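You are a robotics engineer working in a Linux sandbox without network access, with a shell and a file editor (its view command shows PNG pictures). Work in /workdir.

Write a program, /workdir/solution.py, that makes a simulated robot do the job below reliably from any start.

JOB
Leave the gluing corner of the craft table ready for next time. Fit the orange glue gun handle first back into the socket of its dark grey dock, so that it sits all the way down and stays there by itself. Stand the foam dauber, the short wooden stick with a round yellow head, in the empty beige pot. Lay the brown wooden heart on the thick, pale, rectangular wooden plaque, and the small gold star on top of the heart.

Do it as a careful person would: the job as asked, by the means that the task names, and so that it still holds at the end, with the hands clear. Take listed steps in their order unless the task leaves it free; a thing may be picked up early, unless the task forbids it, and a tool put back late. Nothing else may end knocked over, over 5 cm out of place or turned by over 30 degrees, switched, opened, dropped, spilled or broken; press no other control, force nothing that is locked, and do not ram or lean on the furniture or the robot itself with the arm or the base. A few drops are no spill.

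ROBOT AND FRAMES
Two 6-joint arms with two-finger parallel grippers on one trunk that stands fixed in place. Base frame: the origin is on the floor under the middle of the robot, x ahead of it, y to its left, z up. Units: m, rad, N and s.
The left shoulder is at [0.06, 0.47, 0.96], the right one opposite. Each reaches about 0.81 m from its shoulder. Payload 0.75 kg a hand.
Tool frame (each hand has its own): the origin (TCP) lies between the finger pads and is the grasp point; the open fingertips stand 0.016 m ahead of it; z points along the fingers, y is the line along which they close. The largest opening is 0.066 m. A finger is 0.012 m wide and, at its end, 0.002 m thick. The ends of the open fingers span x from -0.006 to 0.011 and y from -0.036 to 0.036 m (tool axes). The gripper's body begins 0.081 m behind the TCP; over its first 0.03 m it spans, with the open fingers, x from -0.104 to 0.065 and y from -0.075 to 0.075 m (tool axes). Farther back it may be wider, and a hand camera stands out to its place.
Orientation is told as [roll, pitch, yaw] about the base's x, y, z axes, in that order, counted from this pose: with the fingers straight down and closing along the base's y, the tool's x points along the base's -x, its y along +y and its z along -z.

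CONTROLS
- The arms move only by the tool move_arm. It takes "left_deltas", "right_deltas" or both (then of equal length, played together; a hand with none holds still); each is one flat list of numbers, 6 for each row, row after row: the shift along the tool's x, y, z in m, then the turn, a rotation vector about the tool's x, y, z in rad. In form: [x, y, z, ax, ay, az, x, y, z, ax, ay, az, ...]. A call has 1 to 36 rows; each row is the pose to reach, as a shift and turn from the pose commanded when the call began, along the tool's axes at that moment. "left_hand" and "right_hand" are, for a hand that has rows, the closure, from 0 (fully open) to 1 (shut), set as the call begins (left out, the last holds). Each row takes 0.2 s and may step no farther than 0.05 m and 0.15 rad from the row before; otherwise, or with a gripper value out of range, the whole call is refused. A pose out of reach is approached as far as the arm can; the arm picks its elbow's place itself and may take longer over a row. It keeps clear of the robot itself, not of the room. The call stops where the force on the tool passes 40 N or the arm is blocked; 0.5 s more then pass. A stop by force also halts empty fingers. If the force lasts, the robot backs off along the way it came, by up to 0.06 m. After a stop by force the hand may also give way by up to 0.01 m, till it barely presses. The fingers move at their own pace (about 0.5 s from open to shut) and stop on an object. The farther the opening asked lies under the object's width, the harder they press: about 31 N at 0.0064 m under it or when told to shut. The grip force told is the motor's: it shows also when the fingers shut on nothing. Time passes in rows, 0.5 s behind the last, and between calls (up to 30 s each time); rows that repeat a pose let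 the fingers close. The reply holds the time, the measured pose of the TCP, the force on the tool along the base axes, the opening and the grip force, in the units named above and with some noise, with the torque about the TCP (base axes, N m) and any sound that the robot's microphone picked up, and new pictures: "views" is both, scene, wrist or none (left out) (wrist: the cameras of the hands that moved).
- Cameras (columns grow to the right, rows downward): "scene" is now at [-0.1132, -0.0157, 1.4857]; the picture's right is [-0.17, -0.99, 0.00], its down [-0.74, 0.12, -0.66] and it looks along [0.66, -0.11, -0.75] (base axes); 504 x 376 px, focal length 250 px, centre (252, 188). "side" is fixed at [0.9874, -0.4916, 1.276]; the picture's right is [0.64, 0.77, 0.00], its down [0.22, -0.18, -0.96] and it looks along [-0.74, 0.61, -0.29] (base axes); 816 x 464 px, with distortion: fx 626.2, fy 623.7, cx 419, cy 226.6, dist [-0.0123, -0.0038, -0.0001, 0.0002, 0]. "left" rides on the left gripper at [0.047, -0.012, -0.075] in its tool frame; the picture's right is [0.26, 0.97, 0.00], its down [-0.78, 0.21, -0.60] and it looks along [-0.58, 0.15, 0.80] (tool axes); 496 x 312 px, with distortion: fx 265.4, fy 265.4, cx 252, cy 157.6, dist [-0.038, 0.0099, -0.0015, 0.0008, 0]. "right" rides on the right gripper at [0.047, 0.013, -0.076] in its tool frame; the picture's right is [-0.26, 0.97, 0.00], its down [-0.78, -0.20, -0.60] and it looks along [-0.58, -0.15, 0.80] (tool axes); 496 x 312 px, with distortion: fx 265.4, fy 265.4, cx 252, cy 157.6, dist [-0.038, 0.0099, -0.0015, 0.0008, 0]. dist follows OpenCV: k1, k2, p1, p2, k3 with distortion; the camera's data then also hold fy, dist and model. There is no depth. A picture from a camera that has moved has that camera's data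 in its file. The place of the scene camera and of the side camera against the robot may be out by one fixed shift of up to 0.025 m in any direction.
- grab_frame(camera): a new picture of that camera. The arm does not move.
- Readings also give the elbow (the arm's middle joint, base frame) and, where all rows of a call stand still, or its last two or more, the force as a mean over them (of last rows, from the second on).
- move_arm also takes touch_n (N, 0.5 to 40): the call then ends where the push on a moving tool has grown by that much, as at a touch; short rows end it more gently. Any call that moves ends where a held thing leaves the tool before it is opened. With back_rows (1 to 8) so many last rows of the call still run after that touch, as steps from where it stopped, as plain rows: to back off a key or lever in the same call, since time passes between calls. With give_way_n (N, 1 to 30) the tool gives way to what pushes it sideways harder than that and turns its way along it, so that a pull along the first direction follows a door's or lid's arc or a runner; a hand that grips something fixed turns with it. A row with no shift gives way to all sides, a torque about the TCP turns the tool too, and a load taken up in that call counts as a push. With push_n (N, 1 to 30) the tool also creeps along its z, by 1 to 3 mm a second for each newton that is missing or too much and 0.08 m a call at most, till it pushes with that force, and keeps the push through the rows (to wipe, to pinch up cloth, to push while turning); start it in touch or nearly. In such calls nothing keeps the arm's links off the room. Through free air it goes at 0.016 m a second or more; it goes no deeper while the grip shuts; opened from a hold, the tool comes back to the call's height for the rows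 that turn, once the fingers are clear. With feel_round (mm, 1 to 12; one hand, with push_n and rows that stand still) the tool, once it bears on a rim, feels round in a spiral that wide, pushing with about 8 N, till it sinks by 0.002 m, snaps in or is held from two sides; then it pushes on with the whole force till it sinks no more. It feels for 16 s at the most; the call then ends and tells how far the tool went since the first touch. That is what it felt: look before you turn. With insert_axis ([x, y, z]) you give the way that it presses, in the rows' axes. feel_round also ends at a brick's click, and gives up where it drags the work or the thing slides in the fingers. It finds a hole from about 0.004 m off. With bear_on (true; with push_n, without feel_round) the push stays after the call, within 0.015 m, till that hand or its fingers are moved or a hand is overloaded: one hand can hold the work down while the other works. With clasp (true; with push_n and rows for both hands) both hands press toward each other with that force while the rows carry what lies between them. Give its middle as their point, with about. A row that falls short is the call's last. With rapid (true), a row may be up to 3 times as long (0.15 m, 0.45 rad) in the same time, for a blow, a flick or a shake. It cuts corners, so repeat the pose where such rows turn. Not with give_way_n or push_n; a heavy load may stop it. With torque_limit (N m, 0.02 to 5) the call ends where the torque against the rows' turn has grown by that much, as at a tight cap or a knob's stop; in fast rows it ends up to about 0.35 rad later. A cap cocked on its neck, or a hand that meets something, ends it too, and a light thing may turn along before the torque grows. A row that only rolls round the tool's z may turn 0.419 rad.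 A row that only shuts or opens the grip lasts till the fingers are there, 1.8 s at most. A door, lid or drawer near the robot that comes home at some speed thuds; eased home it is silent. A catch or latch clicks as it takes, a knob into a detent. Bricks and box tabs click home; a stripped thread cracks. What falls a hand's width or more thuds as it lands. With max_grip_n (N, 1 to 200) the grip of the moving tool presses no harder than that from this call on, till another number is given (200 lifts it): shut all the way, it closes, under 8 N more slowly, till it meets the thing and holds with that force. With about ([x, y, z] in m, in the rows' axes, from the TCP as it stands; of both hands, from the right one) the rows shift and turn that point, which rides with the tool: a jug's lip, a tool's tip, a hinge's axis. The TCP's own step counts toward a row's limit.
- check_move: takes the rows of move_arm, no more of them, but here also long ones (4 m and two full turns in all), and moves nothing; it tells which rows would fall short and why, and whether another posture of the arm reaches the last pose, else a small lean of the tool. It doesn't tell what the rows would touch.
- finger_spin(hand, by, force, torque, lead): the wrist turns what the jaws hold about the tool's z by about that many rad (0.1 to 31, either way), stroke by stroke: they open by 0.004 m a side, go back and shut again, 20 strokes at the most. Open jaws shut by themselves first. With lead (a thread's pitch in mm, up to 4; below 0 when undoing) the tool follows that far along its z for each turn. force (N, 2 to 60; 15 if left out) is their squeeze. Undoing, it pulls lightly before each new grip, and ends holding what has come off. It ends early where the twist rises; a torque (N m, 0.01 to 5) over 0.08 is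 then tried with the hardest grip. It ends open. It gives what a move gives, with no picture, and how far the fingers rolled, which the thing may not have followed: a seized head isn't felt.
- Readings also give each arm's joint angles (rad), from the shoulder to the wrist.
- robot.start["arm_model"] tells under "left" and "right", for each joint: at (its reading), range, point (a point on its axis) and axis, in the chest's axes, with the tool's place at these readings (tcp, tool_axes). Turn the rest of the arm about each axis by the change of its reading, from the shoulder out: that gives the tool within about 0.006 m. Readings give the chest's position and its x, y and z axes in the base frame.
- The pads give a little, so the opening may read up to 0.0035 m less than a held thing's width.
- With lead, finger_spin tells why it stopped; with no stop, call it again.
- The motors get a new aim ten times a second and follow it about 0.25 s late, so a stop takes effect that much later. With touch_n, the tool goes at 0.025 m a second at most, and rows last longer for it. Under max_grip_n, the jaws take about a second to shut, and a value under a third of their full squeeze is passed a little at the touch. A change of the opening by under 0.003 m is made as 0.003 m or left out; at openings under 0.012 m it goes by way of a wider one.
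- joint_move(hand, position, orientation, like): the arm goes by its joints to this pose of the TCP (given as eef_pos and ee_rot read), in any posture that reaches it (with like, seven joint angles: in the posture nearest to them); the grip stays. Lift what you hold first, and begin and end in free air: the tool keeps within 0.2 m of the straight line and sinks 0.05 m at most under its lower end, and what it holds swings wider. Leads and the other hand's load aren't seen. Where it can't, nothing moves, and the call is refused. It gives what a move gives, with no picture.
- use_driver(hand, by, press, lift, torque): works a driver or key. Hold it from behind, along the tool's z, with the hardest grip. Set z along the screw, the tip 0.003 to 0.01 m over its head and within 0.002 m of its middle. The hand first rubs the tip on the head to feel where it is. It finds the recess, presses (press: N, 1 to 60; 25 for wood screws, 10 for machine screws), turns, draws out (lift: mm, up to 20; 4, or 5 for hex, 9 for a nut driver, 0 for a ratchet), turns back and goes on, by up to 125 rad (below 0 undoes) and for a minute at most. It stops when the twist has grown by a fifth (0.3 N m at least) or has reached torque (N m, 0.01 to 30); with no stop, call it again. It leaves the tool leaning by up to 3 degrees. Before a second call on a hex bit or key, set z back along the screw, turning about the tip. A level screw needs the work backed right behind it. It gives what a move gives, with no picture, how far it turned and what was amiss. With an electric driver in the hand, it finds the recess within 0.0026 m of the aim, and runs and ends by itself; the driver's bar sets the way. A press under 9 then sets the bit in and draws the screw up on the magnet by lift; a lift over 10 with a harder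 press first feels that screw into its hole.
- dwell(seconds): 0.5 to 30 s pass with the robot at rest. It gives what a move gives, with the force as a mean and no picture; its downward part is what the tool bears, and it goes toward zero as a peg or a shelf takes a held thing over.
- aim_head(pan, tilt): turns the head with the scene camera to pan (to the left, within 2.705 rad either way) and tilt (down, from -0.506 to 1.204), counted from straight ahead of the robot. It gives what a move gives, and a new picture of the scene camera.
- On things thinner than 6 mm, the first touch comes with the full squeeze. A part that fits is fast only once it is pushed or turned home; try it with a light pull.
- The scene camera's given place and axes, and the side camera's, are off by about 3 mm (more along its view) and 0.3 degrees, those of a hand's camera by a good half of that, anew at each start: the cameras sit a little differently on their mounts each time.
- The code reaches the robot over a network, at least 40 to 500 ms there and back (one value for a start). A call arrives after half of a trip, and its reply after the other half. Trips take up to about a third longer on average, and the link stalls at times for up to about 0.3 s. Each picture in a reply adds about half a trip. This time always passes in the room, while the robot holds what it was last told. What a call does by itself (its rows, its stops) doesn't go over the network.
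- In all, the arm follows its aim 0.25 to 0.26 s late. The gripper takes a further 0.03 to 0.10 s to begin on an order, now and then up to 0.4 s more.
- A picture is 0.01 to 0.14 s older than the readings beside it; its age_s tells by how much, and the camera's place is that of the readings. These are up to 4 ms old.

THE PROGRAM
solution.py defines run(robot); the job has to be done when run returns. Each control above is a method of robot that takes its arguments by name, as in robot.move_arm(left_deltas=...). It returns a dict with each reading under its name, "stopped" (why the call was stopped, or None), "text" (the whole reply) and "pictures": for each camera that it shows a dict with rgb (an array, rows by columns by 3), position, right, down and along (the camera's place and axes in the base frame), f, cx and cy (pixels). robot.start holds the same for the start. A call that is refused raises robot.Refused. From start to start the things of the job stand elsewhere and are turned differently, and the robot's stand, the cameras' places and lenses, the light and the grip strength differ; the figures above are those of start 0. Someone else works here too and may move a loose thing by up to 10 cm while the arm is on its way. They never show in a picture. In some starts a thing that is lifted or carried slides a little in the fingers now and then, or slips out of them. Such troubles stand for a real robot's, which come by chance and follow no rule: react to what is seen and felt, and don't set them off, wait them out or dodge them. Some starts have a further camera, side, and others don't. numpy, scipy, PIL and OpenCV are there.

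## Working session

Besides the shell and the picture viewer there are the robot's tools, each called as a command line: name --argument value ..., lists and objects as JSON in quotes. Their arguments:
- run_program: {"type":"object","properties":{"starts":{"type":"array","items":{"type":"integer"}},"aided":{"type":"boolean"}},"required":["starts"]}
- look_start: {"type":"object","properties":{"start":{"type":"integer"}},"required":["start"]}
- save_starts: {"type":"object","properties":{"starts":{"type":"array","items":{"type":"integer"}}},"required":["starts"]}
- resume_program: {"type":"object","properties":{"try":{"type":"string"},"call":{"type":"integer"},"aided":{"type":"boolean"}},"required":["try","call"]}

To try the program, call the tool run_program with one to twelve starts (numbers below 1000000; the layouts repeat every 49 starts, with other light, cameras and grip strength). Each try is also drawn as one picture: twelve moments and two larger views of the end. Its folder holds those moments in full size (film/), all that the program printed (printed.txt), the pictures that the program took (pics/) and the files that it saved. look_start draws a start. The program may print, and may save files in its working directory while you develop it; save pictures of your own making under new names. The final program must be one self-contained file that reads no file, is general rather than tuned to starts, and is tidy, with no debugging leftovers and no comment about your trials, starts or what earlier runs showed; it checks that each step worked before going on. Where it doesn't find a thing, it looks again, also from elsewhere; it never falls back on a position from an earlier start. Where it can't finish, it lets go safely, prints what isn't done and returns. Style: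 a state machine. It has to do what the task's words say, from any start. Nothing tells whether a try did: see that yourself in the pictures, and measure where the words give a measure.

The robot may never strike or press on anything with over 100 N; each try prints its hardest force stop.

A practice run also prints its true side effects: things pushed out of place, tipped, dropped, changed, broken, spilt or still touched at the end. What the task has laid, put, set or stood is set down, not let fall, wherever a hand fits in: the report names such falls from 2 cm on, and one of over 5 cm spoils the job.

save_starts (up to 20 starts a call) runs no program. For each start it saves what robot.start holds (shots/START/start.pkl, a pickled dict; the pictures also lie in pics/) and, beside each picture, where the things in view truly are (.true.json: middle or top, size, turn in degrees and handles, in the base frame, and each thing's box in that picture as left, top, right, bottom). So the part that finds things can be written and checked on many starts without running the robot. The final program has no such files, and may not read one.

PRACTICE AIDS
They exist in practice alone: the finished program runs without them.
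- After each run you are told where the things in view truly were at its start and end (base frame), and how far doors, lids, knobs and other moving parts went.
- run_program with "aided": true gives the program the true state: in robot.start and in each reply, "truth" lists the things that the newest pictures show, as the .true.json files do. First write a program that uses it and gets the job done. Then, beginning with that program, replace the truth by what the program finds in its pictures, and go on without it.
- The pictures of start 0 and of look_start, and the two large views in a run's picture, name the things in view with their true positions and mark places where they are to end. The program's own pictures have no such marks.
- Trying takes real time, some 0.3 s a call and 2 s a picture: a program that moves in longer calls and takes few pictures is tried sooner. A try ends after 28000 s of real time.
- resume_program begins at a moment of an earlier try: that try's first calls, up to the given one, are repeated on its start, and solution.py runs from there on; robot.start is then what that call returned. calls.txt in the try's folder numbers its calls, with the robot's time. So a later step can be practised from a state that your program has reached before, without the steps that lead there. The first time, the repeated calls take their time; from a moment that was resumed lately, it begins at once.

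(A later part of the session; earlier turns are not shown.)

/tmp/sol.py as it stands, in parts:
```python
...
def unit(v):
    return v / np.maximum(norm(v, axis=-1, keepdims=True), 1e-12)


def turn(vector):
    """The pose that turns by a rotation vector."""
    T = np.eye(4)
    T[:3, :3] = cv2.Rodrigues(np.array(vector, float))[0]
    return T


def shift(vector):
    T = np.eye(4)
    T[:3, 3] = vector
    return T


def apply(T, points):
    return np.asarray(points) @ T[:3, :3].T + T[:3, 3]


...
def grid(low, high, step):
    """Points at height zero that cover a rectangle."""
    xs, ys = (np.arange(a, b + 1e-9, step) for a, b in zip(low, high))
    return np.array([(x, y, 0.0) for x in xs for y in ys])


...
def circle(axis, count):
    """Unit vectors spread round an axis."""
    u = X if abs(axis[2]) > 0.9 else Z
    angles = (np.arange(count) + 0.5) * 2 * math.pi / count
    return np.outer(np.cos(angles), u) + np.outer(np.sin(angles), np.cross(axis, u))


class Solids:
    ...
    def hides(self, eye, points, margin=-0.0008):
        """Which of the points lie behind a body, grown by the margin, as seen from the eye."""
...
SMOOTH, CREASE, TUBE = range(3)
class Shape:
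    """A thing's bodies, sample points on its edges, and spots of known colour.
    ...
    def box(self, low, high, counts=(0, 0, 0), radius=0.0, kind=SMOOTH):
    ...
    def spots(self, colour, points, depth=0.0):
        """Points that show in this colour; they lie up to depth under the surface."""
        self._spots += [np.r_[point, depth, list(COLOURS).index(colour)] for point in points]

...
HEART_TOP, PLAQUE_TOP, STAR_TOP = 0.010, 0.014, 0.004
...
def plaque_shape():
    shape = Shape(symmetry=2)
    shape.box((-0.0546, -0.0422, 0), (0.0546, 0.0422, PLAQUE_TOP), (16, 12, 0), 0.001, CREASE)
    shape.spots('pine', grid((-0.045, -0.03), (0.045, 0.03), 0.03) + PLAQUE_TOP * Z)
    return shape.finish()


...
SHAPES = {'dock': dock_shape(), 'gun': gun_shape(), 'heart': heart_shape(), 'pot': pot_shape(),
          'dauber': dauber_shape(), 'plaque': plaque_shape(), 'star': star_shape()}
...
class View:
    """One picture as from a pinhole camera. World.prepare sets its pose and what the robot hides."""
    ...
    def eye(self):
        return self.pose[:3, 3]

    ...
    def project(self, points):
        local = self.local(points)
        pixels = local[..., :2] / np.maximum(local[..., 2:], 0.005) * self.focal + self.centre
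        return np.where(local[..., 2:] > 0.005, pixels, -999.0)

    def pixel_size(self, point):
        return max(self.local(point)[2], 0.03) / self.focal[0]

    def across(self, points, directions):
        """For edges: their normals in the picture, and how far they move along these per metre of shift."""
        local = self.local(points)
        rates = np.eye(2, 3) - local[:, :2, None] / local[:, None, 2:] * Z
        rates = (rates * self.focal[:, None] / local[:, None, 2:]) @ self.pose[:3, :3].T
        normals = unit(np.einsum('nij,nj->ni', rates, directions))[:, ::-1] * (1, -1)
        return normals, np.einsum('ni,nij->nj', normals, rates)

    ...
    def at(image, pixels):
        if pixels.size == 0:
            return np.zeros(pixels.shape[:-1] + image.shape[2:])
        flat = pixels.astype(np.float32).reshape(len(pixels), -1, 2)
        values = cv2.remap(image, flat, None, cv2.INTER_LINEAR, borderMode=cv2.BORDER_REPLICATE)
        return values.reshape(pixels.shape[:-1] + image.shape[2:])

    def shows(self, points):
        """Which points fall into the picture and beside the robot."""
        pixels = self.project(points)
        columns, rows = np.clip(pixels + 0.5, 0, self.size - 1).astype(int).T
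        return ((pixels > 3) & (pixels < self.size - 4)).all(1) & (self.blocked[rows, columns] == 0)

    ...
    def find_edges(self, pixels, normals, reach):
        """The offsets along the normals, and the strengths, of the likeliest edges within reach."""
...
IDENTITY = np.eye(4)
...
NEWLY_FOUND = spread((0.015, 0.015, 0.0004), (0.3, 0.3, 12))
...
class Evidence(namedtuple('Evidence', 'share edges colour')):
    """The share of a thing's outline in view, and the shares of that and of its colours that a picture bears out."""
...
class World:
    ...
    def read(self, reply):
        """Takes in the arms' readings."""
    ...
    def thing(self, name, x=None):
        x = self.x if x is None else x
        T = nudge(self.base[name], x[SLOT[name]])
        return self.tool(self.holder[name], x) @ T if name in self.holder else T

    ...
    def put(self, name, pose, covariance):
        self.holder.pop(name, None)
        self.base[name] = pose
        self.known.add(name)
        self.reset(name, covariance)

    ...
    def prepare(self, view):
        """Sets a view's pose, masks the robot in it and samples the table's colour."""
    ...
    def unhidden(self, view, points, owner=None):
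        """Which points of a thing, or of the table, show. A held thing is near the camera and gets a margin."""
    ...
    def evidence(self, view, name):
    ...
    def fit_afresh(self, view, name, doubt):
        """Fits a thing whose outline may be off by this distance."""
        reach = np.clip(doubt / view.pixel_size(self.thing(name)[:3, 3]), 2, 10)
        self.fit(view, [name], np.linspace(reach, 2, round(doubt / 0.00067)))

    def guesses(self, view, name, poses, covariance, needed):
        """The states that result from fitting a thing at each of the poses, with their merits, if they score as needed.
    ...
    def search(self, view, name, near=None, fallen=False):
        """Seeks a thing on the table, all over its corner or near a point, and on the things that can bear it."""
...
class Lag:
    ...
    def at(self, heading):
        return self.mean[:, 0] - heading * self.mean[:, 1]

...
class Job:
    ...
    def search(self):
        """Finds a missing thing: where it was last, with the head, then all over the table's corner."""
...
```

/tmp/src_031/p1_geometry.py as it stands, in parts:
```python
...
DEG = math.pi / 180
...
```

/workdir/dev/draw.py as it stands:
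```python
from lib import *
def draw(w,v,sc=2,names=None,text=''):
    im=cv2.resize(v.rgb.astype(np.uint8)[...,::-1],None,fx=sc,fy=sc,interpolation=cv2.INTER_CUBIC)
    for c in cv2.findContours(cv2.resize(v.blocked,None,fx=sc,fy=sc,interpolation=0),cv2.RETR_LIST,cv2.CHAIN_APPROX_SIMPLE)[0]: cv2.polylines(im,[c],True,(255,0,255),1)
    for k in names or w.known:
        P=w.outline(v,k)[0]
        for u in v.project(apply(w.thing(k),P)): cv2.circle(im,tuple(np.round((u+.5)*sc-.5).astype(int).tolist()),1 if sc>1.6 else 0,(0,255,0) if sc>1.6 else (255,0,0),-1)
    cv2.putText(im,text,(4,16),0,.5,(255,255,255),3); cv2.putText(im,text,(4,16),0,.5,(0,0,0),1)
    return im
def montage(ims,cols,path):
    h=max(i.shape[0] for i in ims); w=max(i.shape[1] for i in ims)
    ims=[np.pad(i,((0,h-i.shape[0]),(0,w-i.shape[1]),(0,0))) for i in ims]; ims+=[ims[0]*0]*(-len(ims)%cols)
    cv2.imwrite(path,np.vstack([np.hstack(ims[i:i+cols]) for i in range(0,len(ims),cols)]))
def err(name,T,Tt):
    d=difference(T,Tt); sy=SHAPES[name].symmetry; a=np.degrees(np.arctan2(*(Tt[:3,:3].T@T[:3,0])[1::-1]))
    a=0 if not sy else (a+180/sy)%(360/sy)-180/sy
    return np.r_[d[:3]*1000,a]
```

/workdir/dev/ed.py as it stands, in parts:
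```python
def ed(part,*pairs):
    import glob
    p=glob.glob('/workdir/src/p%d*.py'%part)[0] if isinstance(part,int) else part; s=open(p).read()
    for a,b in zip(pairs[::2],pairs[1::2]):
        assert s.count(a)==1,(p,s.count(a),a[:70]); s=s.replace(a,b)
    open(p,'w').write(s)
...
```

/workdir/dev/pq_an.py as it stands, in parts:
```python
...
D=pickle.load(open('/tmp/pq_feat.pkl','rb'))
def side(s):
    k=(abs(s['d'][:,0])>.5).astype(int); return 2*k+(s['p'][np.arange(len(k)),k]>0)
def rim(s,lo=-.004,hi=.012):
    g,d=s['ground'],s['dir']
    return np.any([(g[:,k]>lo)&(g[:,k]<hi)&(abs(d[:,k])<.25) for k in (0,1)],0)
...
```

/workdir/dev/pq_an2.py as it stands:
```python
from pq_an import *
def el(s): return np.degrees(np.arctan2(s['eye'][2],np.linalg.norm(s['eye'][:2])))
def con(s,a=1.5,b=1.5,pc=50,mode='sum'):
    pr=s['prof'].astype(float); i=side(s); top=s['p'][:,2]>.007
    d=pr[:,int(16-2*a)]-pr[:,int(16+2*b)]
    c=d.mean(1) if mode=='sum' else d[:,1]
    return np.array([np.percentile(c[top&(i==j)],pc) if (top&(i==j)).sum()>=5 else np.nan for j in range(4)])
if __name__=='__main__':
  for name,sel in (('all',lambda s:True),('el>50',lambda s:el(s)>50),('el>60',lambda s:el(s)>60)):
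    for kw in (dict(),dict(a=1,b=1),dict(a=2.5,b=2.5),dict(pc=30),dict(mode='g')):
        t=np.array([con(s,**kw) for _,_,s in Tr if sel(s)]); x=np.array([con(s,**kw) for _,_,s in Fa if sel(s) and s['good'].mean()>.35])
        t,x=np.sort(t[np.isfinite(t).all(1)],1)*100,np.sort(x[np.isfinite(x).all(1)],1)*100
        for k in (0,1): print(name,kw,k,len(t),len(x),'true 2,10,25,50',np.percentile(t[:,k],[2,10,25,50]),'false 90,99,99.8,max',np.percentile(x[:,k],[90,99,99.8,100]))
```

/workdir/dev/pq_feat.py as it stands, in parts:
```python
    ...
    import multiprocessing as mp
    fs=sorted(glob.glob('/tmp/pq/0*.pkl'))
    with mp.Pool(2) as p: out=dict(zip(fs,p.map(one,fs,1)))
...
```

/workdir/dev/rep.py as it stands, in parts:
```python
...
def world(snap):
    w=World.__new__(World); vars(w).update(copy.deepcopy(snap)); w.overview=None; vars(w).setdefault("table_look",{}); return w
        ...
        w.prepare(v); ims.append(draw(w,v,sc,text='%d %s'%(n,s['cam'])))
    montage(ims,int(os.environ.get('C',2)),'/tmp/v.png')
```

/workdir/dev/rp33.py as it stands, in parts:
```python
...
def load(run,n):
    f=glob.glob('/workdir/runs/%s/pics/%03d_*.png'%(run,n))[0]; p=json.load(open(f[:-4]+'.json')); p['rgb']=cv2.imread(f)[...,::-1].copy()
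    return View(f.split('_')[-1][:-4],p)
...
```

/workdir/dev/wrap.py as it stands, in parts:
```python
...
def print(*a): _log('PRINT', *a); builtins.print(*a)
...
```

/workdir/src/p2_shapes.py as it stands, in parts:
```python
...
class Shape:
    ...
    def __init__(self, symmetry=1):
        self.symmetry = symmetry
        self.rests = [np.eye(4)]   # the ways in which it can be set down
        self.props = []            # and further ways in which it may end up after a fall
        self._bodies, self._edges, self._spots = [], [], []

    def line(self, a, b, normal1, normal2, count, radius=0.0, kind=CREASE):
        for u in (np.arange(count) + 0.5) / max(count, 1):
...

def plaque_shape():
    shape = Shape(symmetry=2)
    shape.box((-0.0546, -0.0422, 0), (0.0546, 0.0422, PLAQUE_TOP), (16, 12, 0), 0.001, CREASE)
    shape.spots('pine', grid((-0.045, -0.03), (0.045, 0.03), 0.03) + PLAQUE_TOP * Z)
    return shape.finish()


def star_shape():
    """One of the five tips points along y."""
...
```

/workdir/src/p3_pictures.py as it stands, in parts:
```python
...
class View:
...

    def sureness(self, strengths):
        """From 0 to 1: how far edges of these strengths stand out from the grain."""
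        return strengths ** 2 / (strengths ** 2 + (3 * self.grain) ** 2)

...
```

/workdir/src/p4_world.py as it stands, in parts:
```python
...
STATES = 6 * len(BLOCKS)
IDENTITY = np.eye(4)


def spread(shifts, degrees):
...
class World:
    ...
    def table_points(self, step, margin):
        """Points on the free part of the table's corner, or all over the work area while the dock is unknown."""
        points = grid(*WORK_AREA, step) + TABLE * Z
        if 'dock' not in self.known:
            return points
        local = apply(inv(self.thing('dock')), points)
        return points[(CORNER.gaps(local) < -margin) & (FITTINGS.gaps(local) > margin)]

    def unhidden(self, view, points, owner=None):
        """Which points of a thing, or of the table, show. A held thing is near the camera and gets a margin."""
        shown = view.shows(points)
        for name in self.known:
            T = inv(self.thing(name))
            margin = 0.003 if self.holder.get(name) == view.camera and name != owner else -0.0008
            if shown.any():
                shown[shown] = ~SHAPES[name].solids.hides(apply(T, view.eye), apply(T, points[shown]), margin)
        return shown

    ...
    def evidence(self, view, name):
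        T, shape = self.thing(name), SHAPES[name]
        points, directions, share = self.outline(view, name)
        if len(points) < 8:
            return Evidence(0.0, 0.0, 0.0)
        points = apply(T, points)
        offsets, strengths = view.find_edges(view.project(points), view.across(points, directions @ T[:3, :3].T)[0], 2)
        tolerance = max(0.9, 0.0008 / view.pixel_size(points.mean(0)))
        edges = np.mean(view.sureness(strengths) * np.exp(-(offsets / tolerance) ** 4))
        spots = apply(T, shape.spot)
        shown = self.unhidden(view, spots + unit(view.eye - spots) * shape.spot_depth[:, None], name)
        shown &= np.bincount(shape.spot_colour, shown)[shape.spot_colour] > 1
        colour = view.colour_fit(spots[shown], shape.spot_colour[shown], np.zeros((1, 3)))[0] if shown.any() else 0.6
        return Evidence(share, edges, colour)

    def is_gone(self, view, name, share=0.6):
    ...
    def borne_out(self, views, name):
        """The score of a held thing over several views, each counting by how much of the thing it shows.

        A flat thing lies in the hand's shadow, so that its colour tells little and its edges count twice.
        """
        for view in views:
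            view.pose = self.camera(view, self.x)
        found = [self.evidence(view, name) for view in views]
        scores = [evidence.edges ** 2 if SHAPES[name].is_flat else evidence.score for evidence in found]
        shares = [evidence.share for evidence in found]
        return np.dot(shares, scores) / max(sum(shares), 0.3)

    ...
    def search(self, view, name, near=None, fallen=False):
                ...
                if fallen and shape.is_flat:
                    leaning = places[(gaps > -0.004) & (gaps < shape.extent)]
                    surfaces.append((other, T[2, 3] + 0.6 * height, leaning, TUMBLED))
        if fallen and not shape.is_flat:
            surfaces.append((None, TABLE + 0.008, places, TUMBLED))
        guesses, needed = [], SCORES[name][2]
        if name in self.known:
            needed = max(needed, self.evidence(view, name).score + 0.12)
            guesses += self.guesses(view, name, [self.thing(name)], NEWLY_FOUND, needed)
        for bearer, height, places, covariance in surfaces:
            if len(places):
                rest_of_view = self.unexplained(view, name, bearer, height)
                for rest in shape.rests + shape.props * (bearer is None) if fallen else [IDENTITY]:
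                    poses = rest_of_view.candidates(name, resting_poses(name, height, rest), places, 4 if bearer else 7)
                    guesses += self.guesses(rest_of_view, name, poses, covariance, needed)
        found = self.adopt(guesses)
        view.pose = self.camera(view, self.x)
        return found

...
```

```bash
cd /workdir/dev; export PYTHONPATH=.:$PYTHONPATH; cat > pq_an3.py <<'E'
from rep import *
from pq_an import D,side,rim,Tr,Fa
G=grid((-.048,-.036),(.048,.036),.003)+.014*Z
out={}
for r in D:
    E={x[0]:x for x in pickle.load(open(r,'rb'))[1]}
    for vv in D[r]:
        e=E[vv['n']]; v=View(e[1],e[2]); w=world(e[3]); w.known.discard('plaque'); w.prepare(v)
        for s in [vv['true']]+vv['false']:
            if not s or s['share']<.5: continue
            v.pose=s['pose']; P=apply(s['T'],G); ok=w.unhidden(v,P); s['in']=np.where(ok[:,None],v.at(v.image,v.project(P)),np.nan).astype(np.float16)
pickle.dump(D,open('/tmp/pq_feat.pkl','wb')); print(G.shape,G[:2],len(np.unique(G[:,0])))
E
time python pq_an3.py
cat > pq_an4.py <<'E'
from pq_an import *
from pq_an2 import el
def coh(s,a=1.5,norim=False,halves=False):
    pr=s['prof'].astype(float); i=side(s); top=s['p'][:,2]>.007
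    if norim: top=top&~rim(s)
    if halves: i=2*i+((s['p']*abs(s['d'])).sum(1)>0)
    d=pr[:,int(16-2*a)]-pr[:,int(16+2*a)]
    return np.array([np.linalg.norm(np.median(d[top&(i==j)],0)) if (top&(i==j)).sum()>=(3 if halves else 5) else np.nan for j in range(8 if halves else 4)])
def sq(c,k): return np.nanmean(np.r_[c**2/(c**2+k**2)]) if np.isfinite(c).any() else 0
def rough(s,pc=98,k=1):
    g=s['in'].astype(float); g=g.reshape(33,25,3)
    d=np.r_[np.linalg.norm(g[k:]-g[:-k],axis=2).ravel(),np.linalg.norm(g[:,k:]-g[:,:-k],axis=2).ravel()]
    return np.nanpercentile(d,pc) if np.isfinite(d).any() else 1
def spread(s,pc=95):
    g=s['in'].astype(float); d=np.linalg.norm(g-np.nanmedian(g,0),axis=1); return np.nanpercentile(d,pc) if np.isfinite(d).any() else 1
if __name__=='__main__':
  F={'edges':lambda s:s['good'].mean(),'score':lambda s:s['good'].mean()*(.55+.45*s['ev'][2]),'rough':lambda s:-rough(s),'rough2':lambda s:-rough(s,k=2),'spread':lambda s:-spread(s)}
  for k in (.015,.03):
    for h in (0,1): F['coh%.3f h%d'%(k,h)]=lambda s,k=k,h=h:sq(coh(s,halves=h),k)
  F['cohmin']=lambda s:np.nanmin(np.r_[coh(s),1]); F['cohmin h']=lambda s:np.nanmin(np.r_[coh(s,halves=1),1])
  F['min/rough']=lambda s:np.nanmin(np.r_[coh(s),1])/rough(s)
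  for m in (.5,1): F['sq rough %.1f'%m]=lambda s,m=m:sq(coh(s,halves=1),m*rough(s)+.005)
  F['comb']=lambda s:sq(coh(s,halves=1),.7*rough(s)+.005)*s['good'].mean()
  for sh in (.5,.85):
    T=[s for _,_,s in Tr if s['share']>sh]; X=[s for _,_,s in Fa if s['share']>sh and s['good'].mean()>.4]; print('share',sh,len(T),len(X))
    for k,f in F.items():
        t=np.array([f(s) for s in T]); x=np.array([f(s) for s in X])
        print('%14s true 2,10,25,50'%k,np.percentile(t,[2,10,25,50]),'false 50,90,99,max',np.percentile(x,[50,90,99,100]),'true above 99/99.8: %.2f %.2f'%((t>np.percentile(x,99)).mean(),(t>np.percentile(x,99.8)).mean()))
E
python -W ignore pq_an4.py
```

```text
(825, 3) [[-0.05 -0.04  0.01]
 [-0.05 -0.03  0.01]] 33
share 0.5 694 2464
         edges true 2,10,25,50 [0.35 0.57 0.64 0.7 ] false 50,90,99,max [0.47 0.59 0.7  0.89] true above 99/99.8: 0.49 0.33
         score true 2,10,25,50 [0.34 0.55 0.62 0.69] false 50,90,99,max [0.46 0.58 0.68 0.89] true above 99/99.8: 0.53 0.33
         rough true 2,10,25,50 [-0.29 -0.21 -0.14 -0.03] false 50,90,99,max [-0.14 -0.04 -0.02 -0.01] true above 99/99.8: 0.04 0.01
        rough2 true 2,10,25,50 [-0.45 -0.33 -0.21 -0.05] false 50,90,99,max [-0.24 -0.06 -0.03 -0.02] true above 99/99.8: 0.04 0.00
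        spread true 2,10,25,50 [-0.69 -0.51 -0.32 -0.09] false 50,90,99,max [-0.29 -0.07 -0.03 -0.02] true above 99/99.8: 0.05 0.01
   coh0.015 h0 true 2,10,25,50 [0.48 0.74 0.85 0.96] false 50,90,99,max [0.67 0.89 0.99 1.  ] true above 99/99.8: 0.14 0.05
   coh0.015 h1 true 2,10,25,50 [0.55 0.79 0.87 0.94] false 50,90,99,max [0.7  0.88 0.98 1.  ] true above 99/99.8: 0.21 0.04
   coh0.030 h0 true 2,10,25,50 [0.26 0.65 0.73 0.87] false 50,90,99,max [0.52 0.76 0.97 0.99] true above 99/99.8: 0.14 0.05
   coh0.030 h1 true 2,10,25,50 [0.33 0.68 0.78 0.86] false 50,90,99,max [0.56 0.77 0.94 0.99] true above 99/99.8: 0.21 0.04
        cohmin true 2,10,25,50 [0.   0.01 0.02 0.04] false 50,90,99,max [0.01 0.03 0.13 0.3 ] true above 99/99.8: 0.11 0.03
      cohmin h true 2,10,25,50 [0.   0.01 0.01 0.03] false 50,90,99,max [0.   0.02 0.06 0.25] true above 99/99.8: 0.20 0.03
     min/rough true 2,10,25,50 [0.03 0.08 0.25 0.78] false 50,90,99,max [ 0.05  0.25  1.48 17.22] true above 99/99.8: 0.34 0.06
  sq rough 0.5 true 2,10,25,50 [0.25 0.55 0.68 0.84] false 50,90,99,max [0.39 0.65 0.9  1.  ] true above 99/99.8: 0.37 0.12
  sq rough 1.0 true 2,10,25,50 [0.11 0.34 0.49 0.74] false 50,90,99,max [0.24 0.53 0.79 0.99] true above 99/99.8: 0.43 0.13
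          comb true 2,10,25,50 [0.06 0.3  0.38 0.55] false 50,90,99,max [0.15 0.31 0.5  0.85] true above 99/99.8: 0.60 0.26
share 0.85 146 1021
         edges true 2,10,25,50 [0.45 0.58 0.64 0.7 ] false 50,90,99,max [0.46 0.57 0.66 0.83] true above 99/99.8: 0.65 0.60
         score true 2,10,25,50 [0.45 0.56 0.63 0.69] false 50,90,99,max [0.45 0.55 0.65 0.83] true above 99/99.8: 0.68 0.55
         rough true 2,10,25,50 [-0.23 -0.05 -0.03 -0.03] false 50,90,99,max [-0.13 -0.03 -0.02 -0.01] true above 99/99.8: 0.05 0.03
        rough2 true 2,10,25,50 [-0.38 -0.07 -0.05 -0.04] false 50,90,99,max [-0.21 -0.05 -0.02 -0.02] true above 99/99.8: 0.03 0.01
        spread true 2,10,25,50 [-0.44 -0.15 -0.09 -0.04] false 50,90,99,max [-0.26 -0.06 -0.02 -0.02] true above 99/99.8: 0.04 0.03
   coh0.015 h0 true 2,10,25,50 [0.67 0.74 0.84 0.94] false 50,90,99,max [0.6  0.8  0.94 1.  ] true above 99/99.8: 0.49 0.27
   coh0.015 h1 true 2,10,25,50 [0.67 0.78 0.87 0.93] false 50,90,99,max [0.65 0.82 0.95 1.  ] true above 99/99.8: 0.42 0.22
   coh0.030 h0 true 2,10,25,50 [0.54 0.65 0.72 0.83] false 50,90,99,max [0.47 0.71 0.83 0.98] true above 99/99.8: 0.51 0.30
   coh0.030 h1 true 2,10,25,50 [0.52 0.67 0.77 0.84] false 50,90,99,max [0.51 0.71 0.86 0.98] true above 99/99.8: 0.45 0.24
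        cohmin true 2,10,25,50 [0.   0.01 0.02 0.03] false 50,90,99,max [0.   0.01 0.04 0.19] true above 99/99.8: 0.45 0.21
      cohmin h true 2,10,25,50 [0.   0.01 0.01 0.02] false 50,90,99,max [0.   0.01 0.03 0.12] true above 99/99.8: 0.42 0.15
     min/rough true 2,10,25,50 [0.05 0.11 0.46 1.09] false 50,90,99,max [0.04 0.16 0.59 6.33] true above 99/99.8: 0.69 0.41
  sq rough 0.5 true 2,10,25,50 [0.48 0.69 0.83 0.9 ] false 50,90,99,max [0.39 0.6  0.81 0.99] true above 99/99.8: 0.77 0.27
  sq rough 1.0 true 2,10,25,50 [0.3  0.55 0.72 0.82] false 50,90,99,max [0.25 0.49 0.69 0.98] true above 99/99.8: 0.82 0.27
          comb true 2,10,25,50 [0.21 0.38 0.52 0.59] false 50,90,99,max [0.15 0.28 0.43 0.82] true above 99/99.8: 0.84 0.55
real	0m26.313s
user	0m26.346s
sys	0m0.969s
```

```bash
cd /workdir/dev; export PYTHONPATH=.:$PYTHONPATH; cat > pq_show.py <<'E'
from rep import *
from pq_an4 import *
from pq_an4 import spread as sp
f=lambda s:sq(coh(s,halves=1),.7*rough(s)+.005)*s['good'].mean()
ims=[]
L=sorted([t for t in Tr if t[2]['share']>.85],key=lambda t:f(t[2]))[:18]+sorted([t for t in Fa if t[2]['share']>.85],key=lambda t:-f(t[2]))[:18]
for r,n,s in L:
    e=[x for x in pickle.load(open(r,'rb'))[1] if x[0]==n][0]; v=View(e[1],e[2]); v.pose=s['pose']
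    g=np.stack(np.meshgrid(np.arange(-.085,.085,.0007),np.arange(.07,-.07,-.0007)),-1); P=apply(s['T'],np.c_[g.reshape(-1,2),np.full(g.size//2,.014)])
    im=v.at(v.rgb,v.project(P).reshape(g.shape)).astype(np.uint8)[...,::-1].copy()
    for x,y in itertools.product((-1,1),(-1,1)): cv2.circle(im,(int((.085+.0546*x)/.0007),int((.07+.0422*y)/.0007)),2,(0,0,255),-1)
    cv2.putText(im,'%s/%d el%d %.2f e%.2f'%(r[8:11]+r[17:-4],n,el(s),f(s),s['good'].mean()),(2,12),0,.45,(255,0,0),1); ims.append(im)
montage(ims,6,'/tmp/v.png')
E
python -W ignore pq_show.py
```

```text
(no output)
```

View /tmp/v.png

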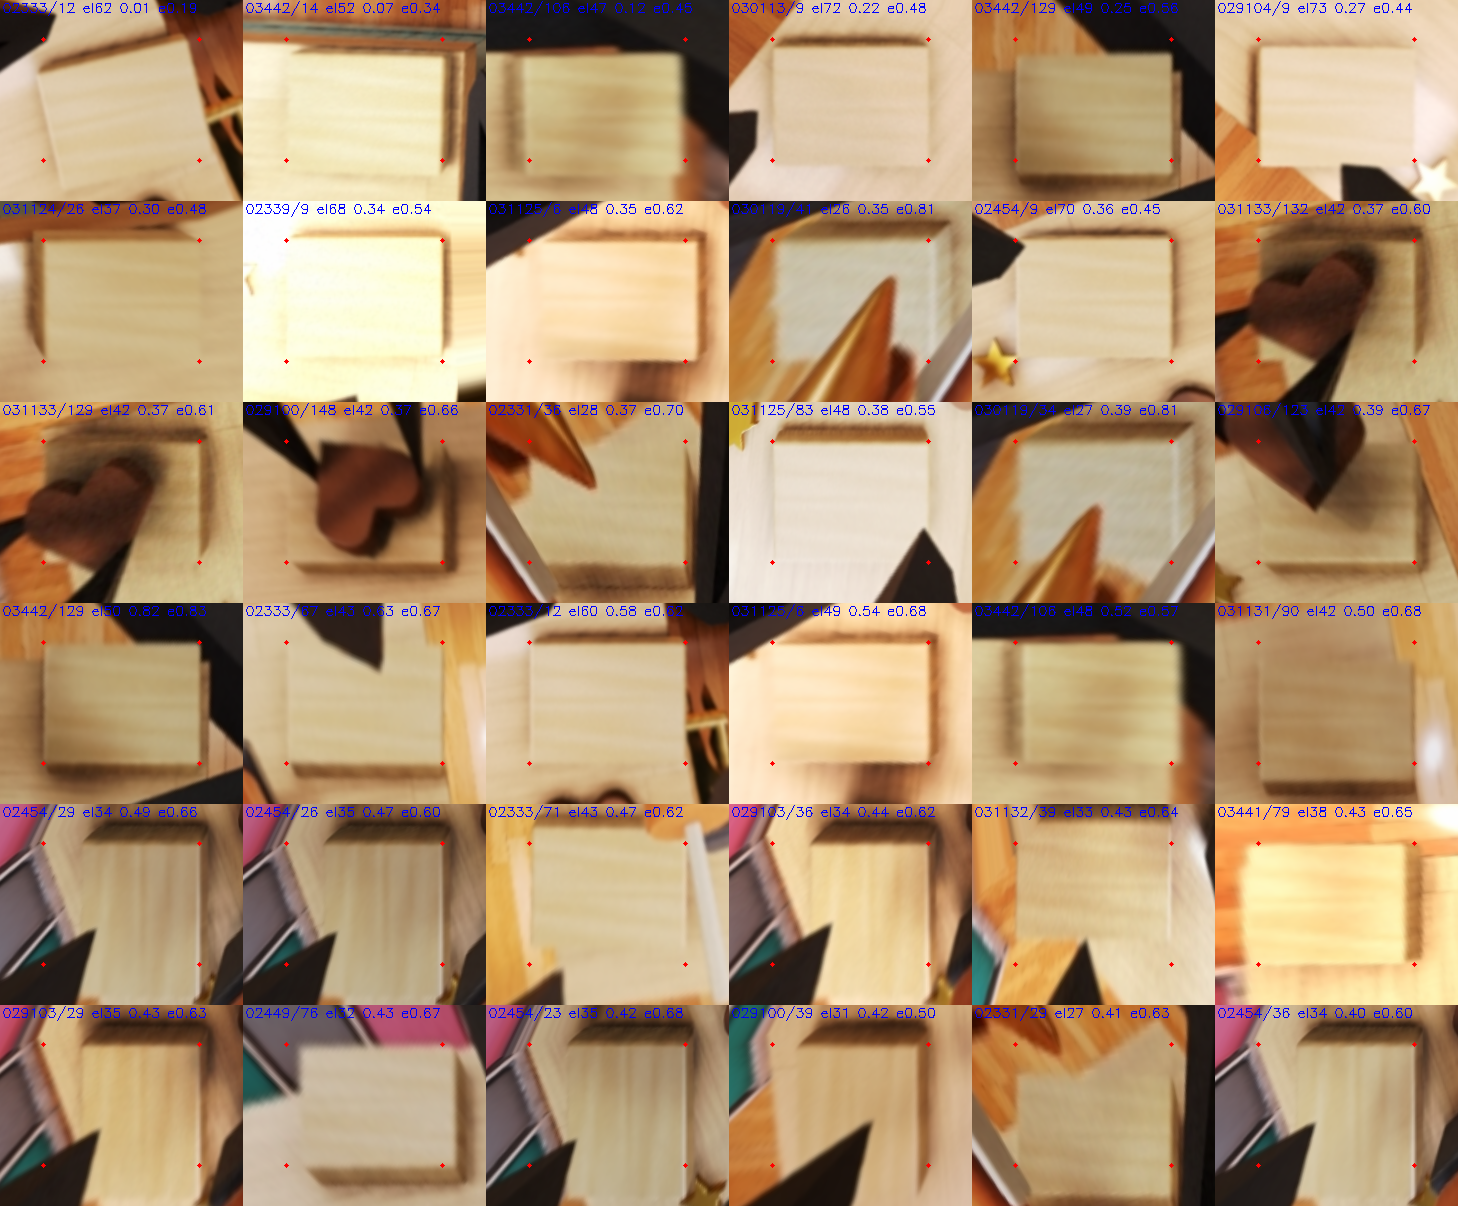

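```bash
cd /workdir/dev; export PYTHONPATH=.:$PYTHONPATH OMP_NUM_THREADS=1 OPENBLAS_NUM_THREADS=1; cat ed.py; grep -n "^def grid" -A6 ../src/p1_geometry.py; grep -n "PLAQUE_TOP\b" ../src/p2_shapes.py | head -3
python - <<'E'
# correct the two mislabelled tries
from rep import *
from pq_an4 import D,sq,coh,rough
f=lambda s:sq(coh(s,halves=1),.7*rough(s)+.005)*s['good'].mean()
for r,last in (('/tmp/pq/023_start33.pkl',100),('/tmp/pq/034_start42.pkl',999)):
    best=max([s for v in D[r] for s in v['false'] if s['share']>.85],key=f); T,V=pickle.load(open(r,'rb')); print(r,[v[0] for v in V],best['T'][:3,3],T[:3,3])
    pickle.dump((best['T'],[v for v in V if v[0]<last]),open(r,'wb'))
E
cat > pq_search.py <<'E'
# what the search makes of each view when it knows nothing of the plaque
from rep import *
def off(A,B): return norm(A[:2,3]-B[:2,3]),abs((math.atan2(*(B[:3,:3].T@A[:3,0])[1::-1])/DEG+90)%180-90)
def one(f):
    T,views=pickle.load(open(f,'rb')); res=[]
    for n,cam,pic,snap,wanted in views:
        w=world(snap); v=View(cam,pic); held=dict(w.holder); w.put('plaque',T,spread((.004,.004,.0004),(.3,.3,2))); w.prepare(v); w.fit_afresh(v,'plaque',.004); te=tuple(w.evidence(v,'plaque'))
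        if te[0]<.6: continue
        w=world(snap); w.known.discard('plaque'); w.confirmed.discard('plaque'); w.prepare(v); t=time.time(); ok=w.search(v,'plaque'); e=v.eye-T[:3,3]
        res.append(dict(run=f[8:-4],n=n,true=te,held=held,ok=ok,off=off(w.thing('plaque'),T) if ok else None,ev=tuple(w.evidence(v,'plaque')) if ok else None,el=math.degrees(math.atan2(e[2],norm(e[:2]))),dist=norm(e),t=time.time()-t))
    return res
def report(R):
    sc=lambda e:Evidence(*e).score
    for nm,sel in (('free whole',lambda r:not r['held'] and r['true'][0]>.8),('free part',lambda r:not r['held'] and r['true'][0]<=.8),('heart held',lambda r:'heart' in r['held']),('other held',lambda r:r['held'] and 'heart' not in r['held'])):
        L=[r for r in R if sel(r)]; good=[r for r in L if r['ok'] and r['off'][0]<.008 and r['off'][1]<8]; bad=[r for r in L if r['ok'] and r not in good]
        print(nm,len(L),'true',len(good),'false',len(bad),'none',len(L)-len(good)-len(bad),'| true score 2,10,50',np.percentile([sc(r['true']) for r in L],[2,10,50]),'colour',np.percentile([r['true'][2] for r in L],[2,10,50]),'t %.1f'%np.mean([r['t'] for r in L]))
        if nm.startswith('free'):
            for r in bad: print('    ',r['run'],r['n'],'el%.0f d%.2f'%(r['el'],r['dist']),'off %.0f %.0f'%(r['off'][0]*1000,r['off'][1]),np.round(r['ev'],2),'true',np.round(r['true'],2))
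if __name__=='__main__':
    import multiprocessing as mp
    with mp.Pool(2) as p: R=sum(p.map(one,sorted(glob.glob('/tmp/pq/0*.pkl')),1),[])
    pickle.dump(R,open('/tmp/pq_s.pkl','wb')); report(R)
E
time python -W ignore pq_search.py
```

```text
def ed(part,*pairs):
    import glob
    p=glob.glob('/workdir/src/p%d*.py'%part)[0] if isinstance(part,int) else part; s=open(p).read()
    for a,b in zip(pairs[::2],pairs[1::2]):
        assert s.count(a)==1,(p,s.count(a),a[:70]); s=s.replace(a,b)
    open(p,'w').write(s)
def cut(part,start,end,new):
    import glob
    p=glob.glob('/workdir/src/p%d*.py'%part)[0] if isinstance(part,int) else part; s=open(p).read()
    assert s.count(start)==1,(s.count(start),start); i=s.index(start); j=s.index(end,i+1) if end else len(s)
    open(p,'w').write(s[:i]+new+s[j:])
76:def grid(low, high, step):
77-    """Points at height zero that cover a rectangle."""
78-    xs, ys = (np.arange(a, b + 1e-9, step) for a, b in zip(low, high))
79-    return np.array([(x, y, 0.0) for x in xs for y in ys])
80-
81-
82-def corners(low, high):
119:HEART_TOP, PLAQUE_TOP, STAR_TOP = 0.010, 0.014, 0.004
190:    shape.box((-0.0546, -0.0422, 0), (0.0546, 0.0422, PLAQUE_TOP), (16, 12, 0), 0.001, CREASE)
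191:    shape.spots('pine', grid((-0.045, -0.03), (0.045, 0.03), 0.03) + PLAQUE_TOP * Z)
/tmp/pq/023_start33.pkl [6, 9, 12, 25, 29, 32, 39, 64, 67, 71, 73, 101, 167] [ 0.35 -0.05  0.86] [ 0.35 -0.06  0.86]
/tmp/pq/034_start42.pkl [6, 12, 14, 106, 129, 192, 206, 210, 213, 214] [ 0.29 -0.08  0.86] [ 0.28 -0.09  0.86]
free whole 127 true 106 false 13 none 8 | true score 2,10,50 [0.446 0.566 0.696] colour [0.973 0.995 1.   ] t 0.6
     024_start51 39 el31 d0.33 off 9 0 [0.81 0.59 1.  ] true [0.85 0.67 1.  ]
     024_start53 91 el42 d0.32 off 23 90 [0.79 0.53 1.  ] true [0.82 0.65 1.  ]
     025_start64 40 el37 d0.28 off 14 0 [0.9  0.65 1.  ] true [0.92 0.76 1.  ]
     025_start69 138 el54 d0.35 off 385 57 [0.82 0.48 0.98] true [1.  0.8 1. ]
     025_start69 265 el38 d0.35 off 48 1 [0.81 0.5  0.72] true [1.   0.68 1.  ]
     029_start103 36 el35 d0.31 off 18 89 [0.89 0.62 0.98] true [0.88 0.71 0.97]
     030_start111 14 el61 d0.26 off 15 90 [1.   0.47 1.  ] true [1.   0.63 1.  ]
     031_start123 107 el50 d0.29 off 24 0 [0.79 0.59 1.  ] true [0.85 0.81 1.  ]
     031_start125 6 el49 d0.40 off 8 0 [0.95 0.68 1.  ] true [0.92 0.62 1.  ]
     031_start128 78 el37 d0.34 off 14 0 [0.87 0.59 1.  ] true [0.85 0.63 1.  ]
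     031_start128 119 el49 d0.25 off 43 74 [0.68 0.65 0.98] true [0.86 0.73 0.98]
     031_start128 121 el44 d0.22 off 29 0 [0.69 0.58 1.  ] true [0.82 0.75 0.99]
     034_start42 14 el51 d0.26 off 11 1 [1.   0.52 1.  ] true [1.   0.64 1.  ]
free part 131 true 90 false 13 none 28 | true score 2,10,50 [0.383 0.554 0.725] colour [0.867 0.976 1.   ] t 0.6
     023_start39 107 el49 d0.22 off 17 0 [0.54 0.63 0.99] true [0.62 0.83 1.  ]
     023_start39 126 el49 d0.22 off 16 0 [0.56 0.62 1.  ] true [0.62 0.81 0.99]
     024_start52 6 el39 d0.46 off 8 0 [0.74 0.61 1.  ] true [0.74 0.41 0.98]
     025_start67 6 el53 d0.36 off 41 1 [0.79 0.59 1.  ] true [0.66 0.37 1.  ]
     029_start101 6 el40 d0.47 off 11 1 [0.7  0.56 1.  ] true [0.7  0.38 0.7 ]
     029_start109 38 el43 d0.31 off 175 12 [0.81 0.62 0.9 ] true [0.63 0.66 1.  ]
     030_start110 6 el41 d0.45 off 13 0 [0.69 0.53 0.98] true [0.68 0.7  0.94]
     031_start124 52 el28 d0.37 off 133 83 [0.87 0.65 1.  ] true [0.61 0.77 1.  ]
     031_start127 6 el49 d0.39 off 11 7 [0.65 0.52 1.  ] true [0.63 0.73 1.  ]
     031_start133 46 el48 d0.39 off 8 0 [0.76 0.51 1.  ] true [0.79 0.72 0.99]
     031_start133 48 el48 d0.30 off 8 0 [0.67 0.59 0.99] true [0.69 0.79 0.98]
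     034_start41 82 el36 d0.48 off 98 90 [1.   0.54 0.92] true [0.6  0.76 1.  ]
     034_start42 12 el78 d0.24 off 19 90 [0.59 0.68 1.  ] true [0.68 0.78 1.  ]
heart held 195 true 76 false 82 none 37 | true score 2,10,50 [0.504 0.548 0.652] colour [0.6   0.689 0.956] t 0.5
other held 105 true 85 false 14 none 6 | true score 2,10,50 [0.559 0.614 0.694] colour [0.745 0.918 1.   ] t 0.6
real	2m48.724s
user	5m22.942s
sys	0m8.121s
```

```bash
cd /workdir; diff <(cat src/p[1-9]*.py) /tmp/final_a.py && echo "src = final_a"; ls /tmp/pq | wc -l; ls dev | tr '\n' ' '
```

```text
src = final_a
69
NOTES.md adopt.py base_exp.py build.sh col.py col2.py crop.py diag.py diag2.py draw.py dry.py e30.py e31.py e32.py ed.py err0.py err1.py exp1.py exp2.py fake.py falls.pkl falls.py fing.py fing2.py fit0.py flatscore.py fm.pkl fr.py fr0.py fr1.py fr2.py fr3.py fr4.py g.pkl gt.py hand0.py hold.py hr.py hr2.py ih.py kin.py lag5.py lag6.py lag7.py lg.sh lib.py lw.sh lying.py mont.py moved.py mv.py picks.py plan0.py plan1.py plan2.py plan3.py plan4.py plan5.py plan6.py plan7.py pq_an.py pq_an2.py pq_an3.py pq_an4.py pq_feat.py pq_make.py pq_search.py pq_show.py regress.py rehold.py rel.py rep.py rp33.py rt.py sag.py sceneT.pkl st1.py st2.py summ.py t1.py top.py tr.py up1.py up2.py vis0.py vis1.py vis2.py watchdog.py why.py wrap.py x_drop.py x_drop2.py x_flat.py x_gun.py x_heart.py x_res.py 
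```

```bash
cd /workdir/dev; export PYTHONPATH=.:$PYTHONPATH OMP_NUM_THREADS=1 OPENBLAS_NUM_THREADS=1; python - <<'E'
from ed import *
ed(2,'''        self.props = []            # and further ways in which it may end up after a fall
''','''        self.props = []            # and further ways in which it may end up after a fall
        self.face = None           # a grid on its even top, if that is what tells it from the table
        self.lookalikes = []       # poses against the true one that share much of its outline
''','''def plaque_shape():
    shape = Shape(symmetry=2)
    shape.box((-0.0546, -0.0422, 0), (0.0546, 0.0422, PLAQUE_TOP), (16, 12, 0), 0.001, CREASE)
    shape.spots('pine', grid((-0.045, -0.03), (0.045, 0.03), 0.03) + PLAQUE_TOP * Z)
''','''def plaque_shape():
    shape, (length, width) = Shape(symmetry=2), (0.0546, 0.0422)
    shape.box((-length, -width, 0), (length, width, PLAQUE_TOP), (16, 12, 0), 0.001, CREASE)
    shape.spots('pine', grid((-0.045, -0.03), (0.045, 0.03), 0.03) + PLAQUE_TOP * Z)
    shape.face = grid((-0.051, -0.039), (0.051, 0.039), 0.003) + PLAQUE_TOP * Z
    shape.lookalikes = [shift(step * axis) for step in (-0.024, -0.016, -0.008, 0.008, 0.016, 0.024) for axis in (X, Y)]
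    shape.lookalikes += [shift((length - width) * corner) @ turn(90 * DEG * Z) for corner in grid((-1, -1), (1, 1), 2)]
''')
ed(3,'''    def sureness(self, strengths):''','''    def contrast(self, pixels, normals):
        """The steps in colour across the pixels."""
        return self.at(self.image, pixels + 1.5 * normals) - self.at(self.image, pixels - 1.5 * normals)

    def sureness(self, strengths):''')
ed(4,'''        points = apply(T, points)
        offsets, strengths = view.find_edges(view.project(points), view.across(points, directions @ T[:3, :3].T)[0], 2)
''','''        upper, points, directions = points[:, 2] > shape.height / 2, apply(T, points), directions @ T[:3, :3].T
        offsets, strengths = view.find_edges(view.project(points), view.across(points, directions)[0], 2)
''','''        return Evidence(share, edges, colour)
''','''        if shape.face is not None and upper.any():
            colour *= self.clarity(view, name, points[upper], directions[upper])
        return Evidence(share, edges, colour)

    def clarity(self, view, name, points, directions):
        """From 0 to 1: how far stretches of a thing's upper outline stand out from the unevenness of its face."""
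        T, face = self.thing(name), SHAPES[name].face
        sight = unit(view.eye - T[:3, 3])
        margin = 3 * view.pixel_size(T[:3, 3])
        inside = (abs(face[:, :2]) + margin / np.sqrt(1 - (sight @ T[:3, :2]) ** 2) < face[:, :2].max(0) + 0.003).all(1)
        face = apply(T, face[inside])
        pixels = view.project(face[self.unhidden(view, face, margin=margin)])
        if len(pixels) < 20:
            return 0.6
        uneven = np.percentile([norm(view.contrast(pixels, axis), axis=1) for axis in np.eye(2)], 98)
        stretches = view.project(points[:, None] + np.linspace(-0.012, 0.012, 5)[:, None] * directions[:, None])
        steps = norm(np.median(view.contrast(stretches, view.across(points, directions)[0][:, None]), 1), axis=1)
        return np.mean(steps ** 2 / (steps ** 2 + (CK * uneven + C0) ** 2))
''','''    def unhidden(self, view, points, owner=None):
        """Which points of a thing, or of the table, show. A held thing is near the camera and gets a margin."""
        shown = view.shows(points)
        for name in self.known:
            T = inv(self.thing(name))
            margin = 0.003 if self.holder.get(name) == view.camera and name != owner else -0.0008
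            if shown.any():
                shown[shown] = ~SHAPES[name].solids.hides(apply(T, view.eye), apply(T, points[shown]), margin)
''','''    def unhidden(self, view, points, owner=None, margin=-0.0008):
        """Which points of a thing, or of the table, show. A held thing is near the camera and gets a wider margin."""
        shown = view.shows(points)
        for name in self.known:
            T = inv(self.thing(name))
            grown = -0.0008 if name == owner else max(margin, 0.003) if self.holder.get(name) == view.camera else margin
            if shown.any():
                shown[shown] = ~SHAPES[name].solids.hides(apply(T, view.eye), apply(T, points[shown]), grown)
''','self.unhidden(view, face, margin=margin)','self.unhidden(view, face, name, margin)','IDENTITY = np.eye(4)\n','IDENTITY = np.eye(4)\nCK, C0 = 0.6, 0.005\n')
E
cat > pq_score.py <<'E'
# the score of the stored true and false fits under the present source
from rep import *
D=pickle.load(open('/tmp/pq_feat.pkl','rb')); import random; random.seed(0)
P=[(.3,.005),(.6,.005),(1,.005),(.3,.015),(.6,.015)]
def off(A,B): return norm(A[:2,3]-B[:2,3]),abs((math.atan2(*(B[:3,:3].T@A[:3,0])[1::-1])/DEG+90)%180-90)
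def one(r):
    if '023_start33' in r or '034_start42' in r: return []
    T,V=pickle.load(open(r,'rb')); E={x[0]:x for x in V}; o=[]
    for vv in D[r]:
        e=E[vv['n']]; v=View(e[1],e[2]); w=world(e[3]); w.known.discard('plaque'); w.prepare(v)
        for s in [vv['true']]+vv['false']:
            if not s or s['share']<.5 or (s is not vv['true'] and (s['good'].mean()<.45 or off(s['T'],T)[0]<.01)): continue
            v.pose=s['pose']; w.put('plaque',s['T'],NEWLY_FOUND); c=[]
            for sol.CK,sol.C0 in P: ev=w.evidence(v,'plaque'); c.append(ev.colour)
            o.append((s is vv['true'],'heart' in w.holder,bool(w.holder),ev.share,ev.edges,*c))
    return o
import multiprocessing as mp
with mp.Pool(2) as p: A=np.array(sum(p.map(one,list(D),1),[]),float)
np.set_printoptions(precision=2)
for nm,sel in (('free whole',(A[:,2]==0)&(A[:,3]>.8)),('free part',(A[:,2]==0)&(A[:,3]<=.8)),('heart held',A[:,1]==1)):
    t,x=A[sel&(A[:,0]==1)],A[sel&(A[:,0]==0)]; print(nm,len(t),len(x))
    for k,p in enumerate(P):
        f=lambda a:a[:,4]*(.55+.45*a[:,5+k]); g=lambda a:a[:,4]*a[:,5+k]
        print('  ',p,'colour t',np.percentile(t[:,5+k],[2,10,50]),'f',np.percentile(x[:,5+k],[50,90,99]),'| score t',np.percentile(f(t),[2,10,50]),'f',np.percentile(f(x),[90,99,100]),'%.2f'%(f(t)>np.percentile(f(x),99)).mean(),'| prod %.2f'%(g(t)>np.percentile(g(x),99)).mean())
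E
time python -W ignore pq_score.py
```

```text
free whole 124 251
   (0.3, 0.005) colour t [0.58 0.76 0.92] f [0.46 0.6  0.71] | score t [0.38 0.52 0.67] f [0.48 0.53 0.6 ] 0.87 | prod 0.93
   (0.6, 0.005) colour t [0.43 0.69 0.88] f [0.37 0.51 0.61] | score t [0.35 0.49 0.66] f [0.44 0.5  0.56] 0.88 | prod 0.95
   (1, 0.005) colour t [0.28 0.59 0.81] f [0.27 0.43 0.55] | score t [0.32 0.48 0.63] f [0.42 0.47 0.52] 0.91 | prod 0.94
   (0.3, 0.015) colour t [0.53 0.69 0.86] f [0.42 0.56 0.65] | score t [0.37 0.5  0.65] f [0.47 0.52 0.57] 0.86 | prod 0.92
   (0.6, 0.015) colour t [0.39 0.62 0.82] f [0.33 0.48 0.57] | score t [0.34 0.48 0.63] f [0.44 0.49 0.53] 0.88 | prod 0.93
free part 194 229
   (0.3, 0.005) colour t [0.18 0.75 0.93] f [0.52 0.72 0.83] | score t [0.27 0.49 0.69] f [0.51 0.56 0.58] 0.86 | prod 0.88
   (0.6, 0.005) colour t [0.08 0.67 0.88] f [0.41 0.63 0.76] | score t [0.25 0.48 0.68] f [0.48 0.53 0.55] 0.87 | prod 0.88
   (1, 0.005) colour t [0.04 0.57 0.82] f [0.31 0.57 0.69] | score t [0.24 0.47 0.66] f [0.46 0.52 0.52] 0.87 | prod 0.87
   (0.3, 0.015) colour t [0.16 0.66 0.87] f [0.48 0.67 0.8 ] | score t [0.27 0.49 0.67] f [0.5  0.55 0.56] 0.86 | prod 0.88
   (0.6, 0.015) colour t [0.07 0.59 0.83] f [0.39 0.59 0.73] | score t [0.25 0.48 0.66] f [0.47 0.52 0.53] 0.87 | prod 0.88
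heart held 203 506
   (0.3, 0.005) colour t [0.4  0.5  0.73] f [0.37 0.59 0.69] | score t [0.44 0.49 0.59] f [0.47 0.6  0.63] 0.47 | prod 0.49
   (0.6, 0.005) colour t [0.29 0.37 0.59] f [0.23 0.45 0.58] | score t [0.4  0.45 0.55] f [0.43 0.55 0.61] 0.52 | prod 0.59
   (1, 0.005) colour t [0.19 0.24 0.44] f [0.13 0.33 0.48] | score t [0.37 0.42 0.51] f [0.4  0.5  0.59] 0.52 | prod 0.57
   (0.3, 0.015) colour t [0.38 0.47 0.7 ] f [0.33 0.55 0.65] | score t [0.43 0.49 0.58] f [0.46 0.59 0.62] 0.48 | prod 0.51
   (0.6, 0.015) colour t [0.28 0.35 0.56] f [0.21 0.42 0.54] | score t [0.4  0.45 0.55] f [0.42 0.54 0.61] 0.51 | prod 0.57
real	0m40.402s
user	1m12.020s
sys	0m4.295s
```

```bash
cd /workdir/dev; export PYTHONPATH=.:$PYTHONPATH OMP_NUM_THREADS=1 OPENBLAS_NUM_THREADS=1; python - <<'E'
from ed import *
ed(4,'''            guesses += self.guesses(view, name, [self.thing(name)], NEWLY_FOUND, needed)
''','''            poses = [self.thing(name) @ step for step in [IDENTITY, *shape.lookalikes]]
            guesses += self.guesses(view, name, poses, NEWLY_FOUND, needed)
''','''                    guesses += self.guesses(rest_of_view, name, poses, covariance, needed)
''','''                    poses += [pose @ step for pose in poses[:2] for step in shape.lookalikes]
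                    guesses += self.guesses(rest_of_view, name, poses, covariance, needed)
''')
s=open('pq_search.py').read().replace("        if te[0]<.6: continue","        if te[0]<.6 or held and 'heart' not in held: continue").replace(",('other held',lambda r:r['held'] and 'heart' not in r['held'])","")
open('pq_search.py','w').write(s)
E
time python -W ignore pq_search.py
```

```text
free whole 127 true 116 false 2 none 9 | true score 2,10,50 [0.344 0.491 0.654] colour [0.431 0.683 0.871] t 1.1
     024_start53 91 el42 d0.32 off 18 90 [0.8  0.6  0.57] true [0.82 0.65 0.88]
     031_start125 6 el48 d0.40 off 9 0 [0.95 0.68 0.77] true [0.92 0.62 0.55]
free part 131 true 92 false 9 none 30 | true score 2,10,50 [0.239 0.489 0.677] colour [0.068 0.69  0.878] t 1.1
     023_start39 107 el49 d0.22 off 17 0 [0.54 0.63 0.56] true [0.62 0.83 0.96]
     024_start52 6 el39 d0.46 off 9 0 [0.7  0.8  0.97] true [0.74 0.41 0.12]
     029_start101 6 el40 d0.47 off 15 0 [0.67 0.64 0.74] true [0.7  0.38 0.02]
     030_start118 38 el28 d0.36 off 10 0 [0.67 0.52 0.64] true [0.63 0.63 0.87]
     030_start118 46 el52 d0.30 off 21 89 [0.65 0.64 0.53] true [0.7  0.7  0.81]
     031_start124 52 el28 d0.37 off 122 83 [0.77 0.58 0.52] true [0.61 0.77 0.81]
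     031_start124 93 el25 d0.34 off 9 0 [0.54 0.68 0.9 ] true [0.67 0.64 0.96]
     031_start133 48 el48 d0.30 off 8 0 [0.67 0.59 0.46] true [0.69 0.79 0.91]
     034_start42 12 el78 d0.24 off 19 90 [0.59 0.67 0.66] true [0.68 0.78 0.68]
heart held 195 true 76 false 6 none 113 | true score 2,10,50 [0.403 0.455 0.549] colour [0.291 0.369 0.58 ] t 1.0
real	4m20.786s
user	8m23.154s
sys	0m6.457s
```

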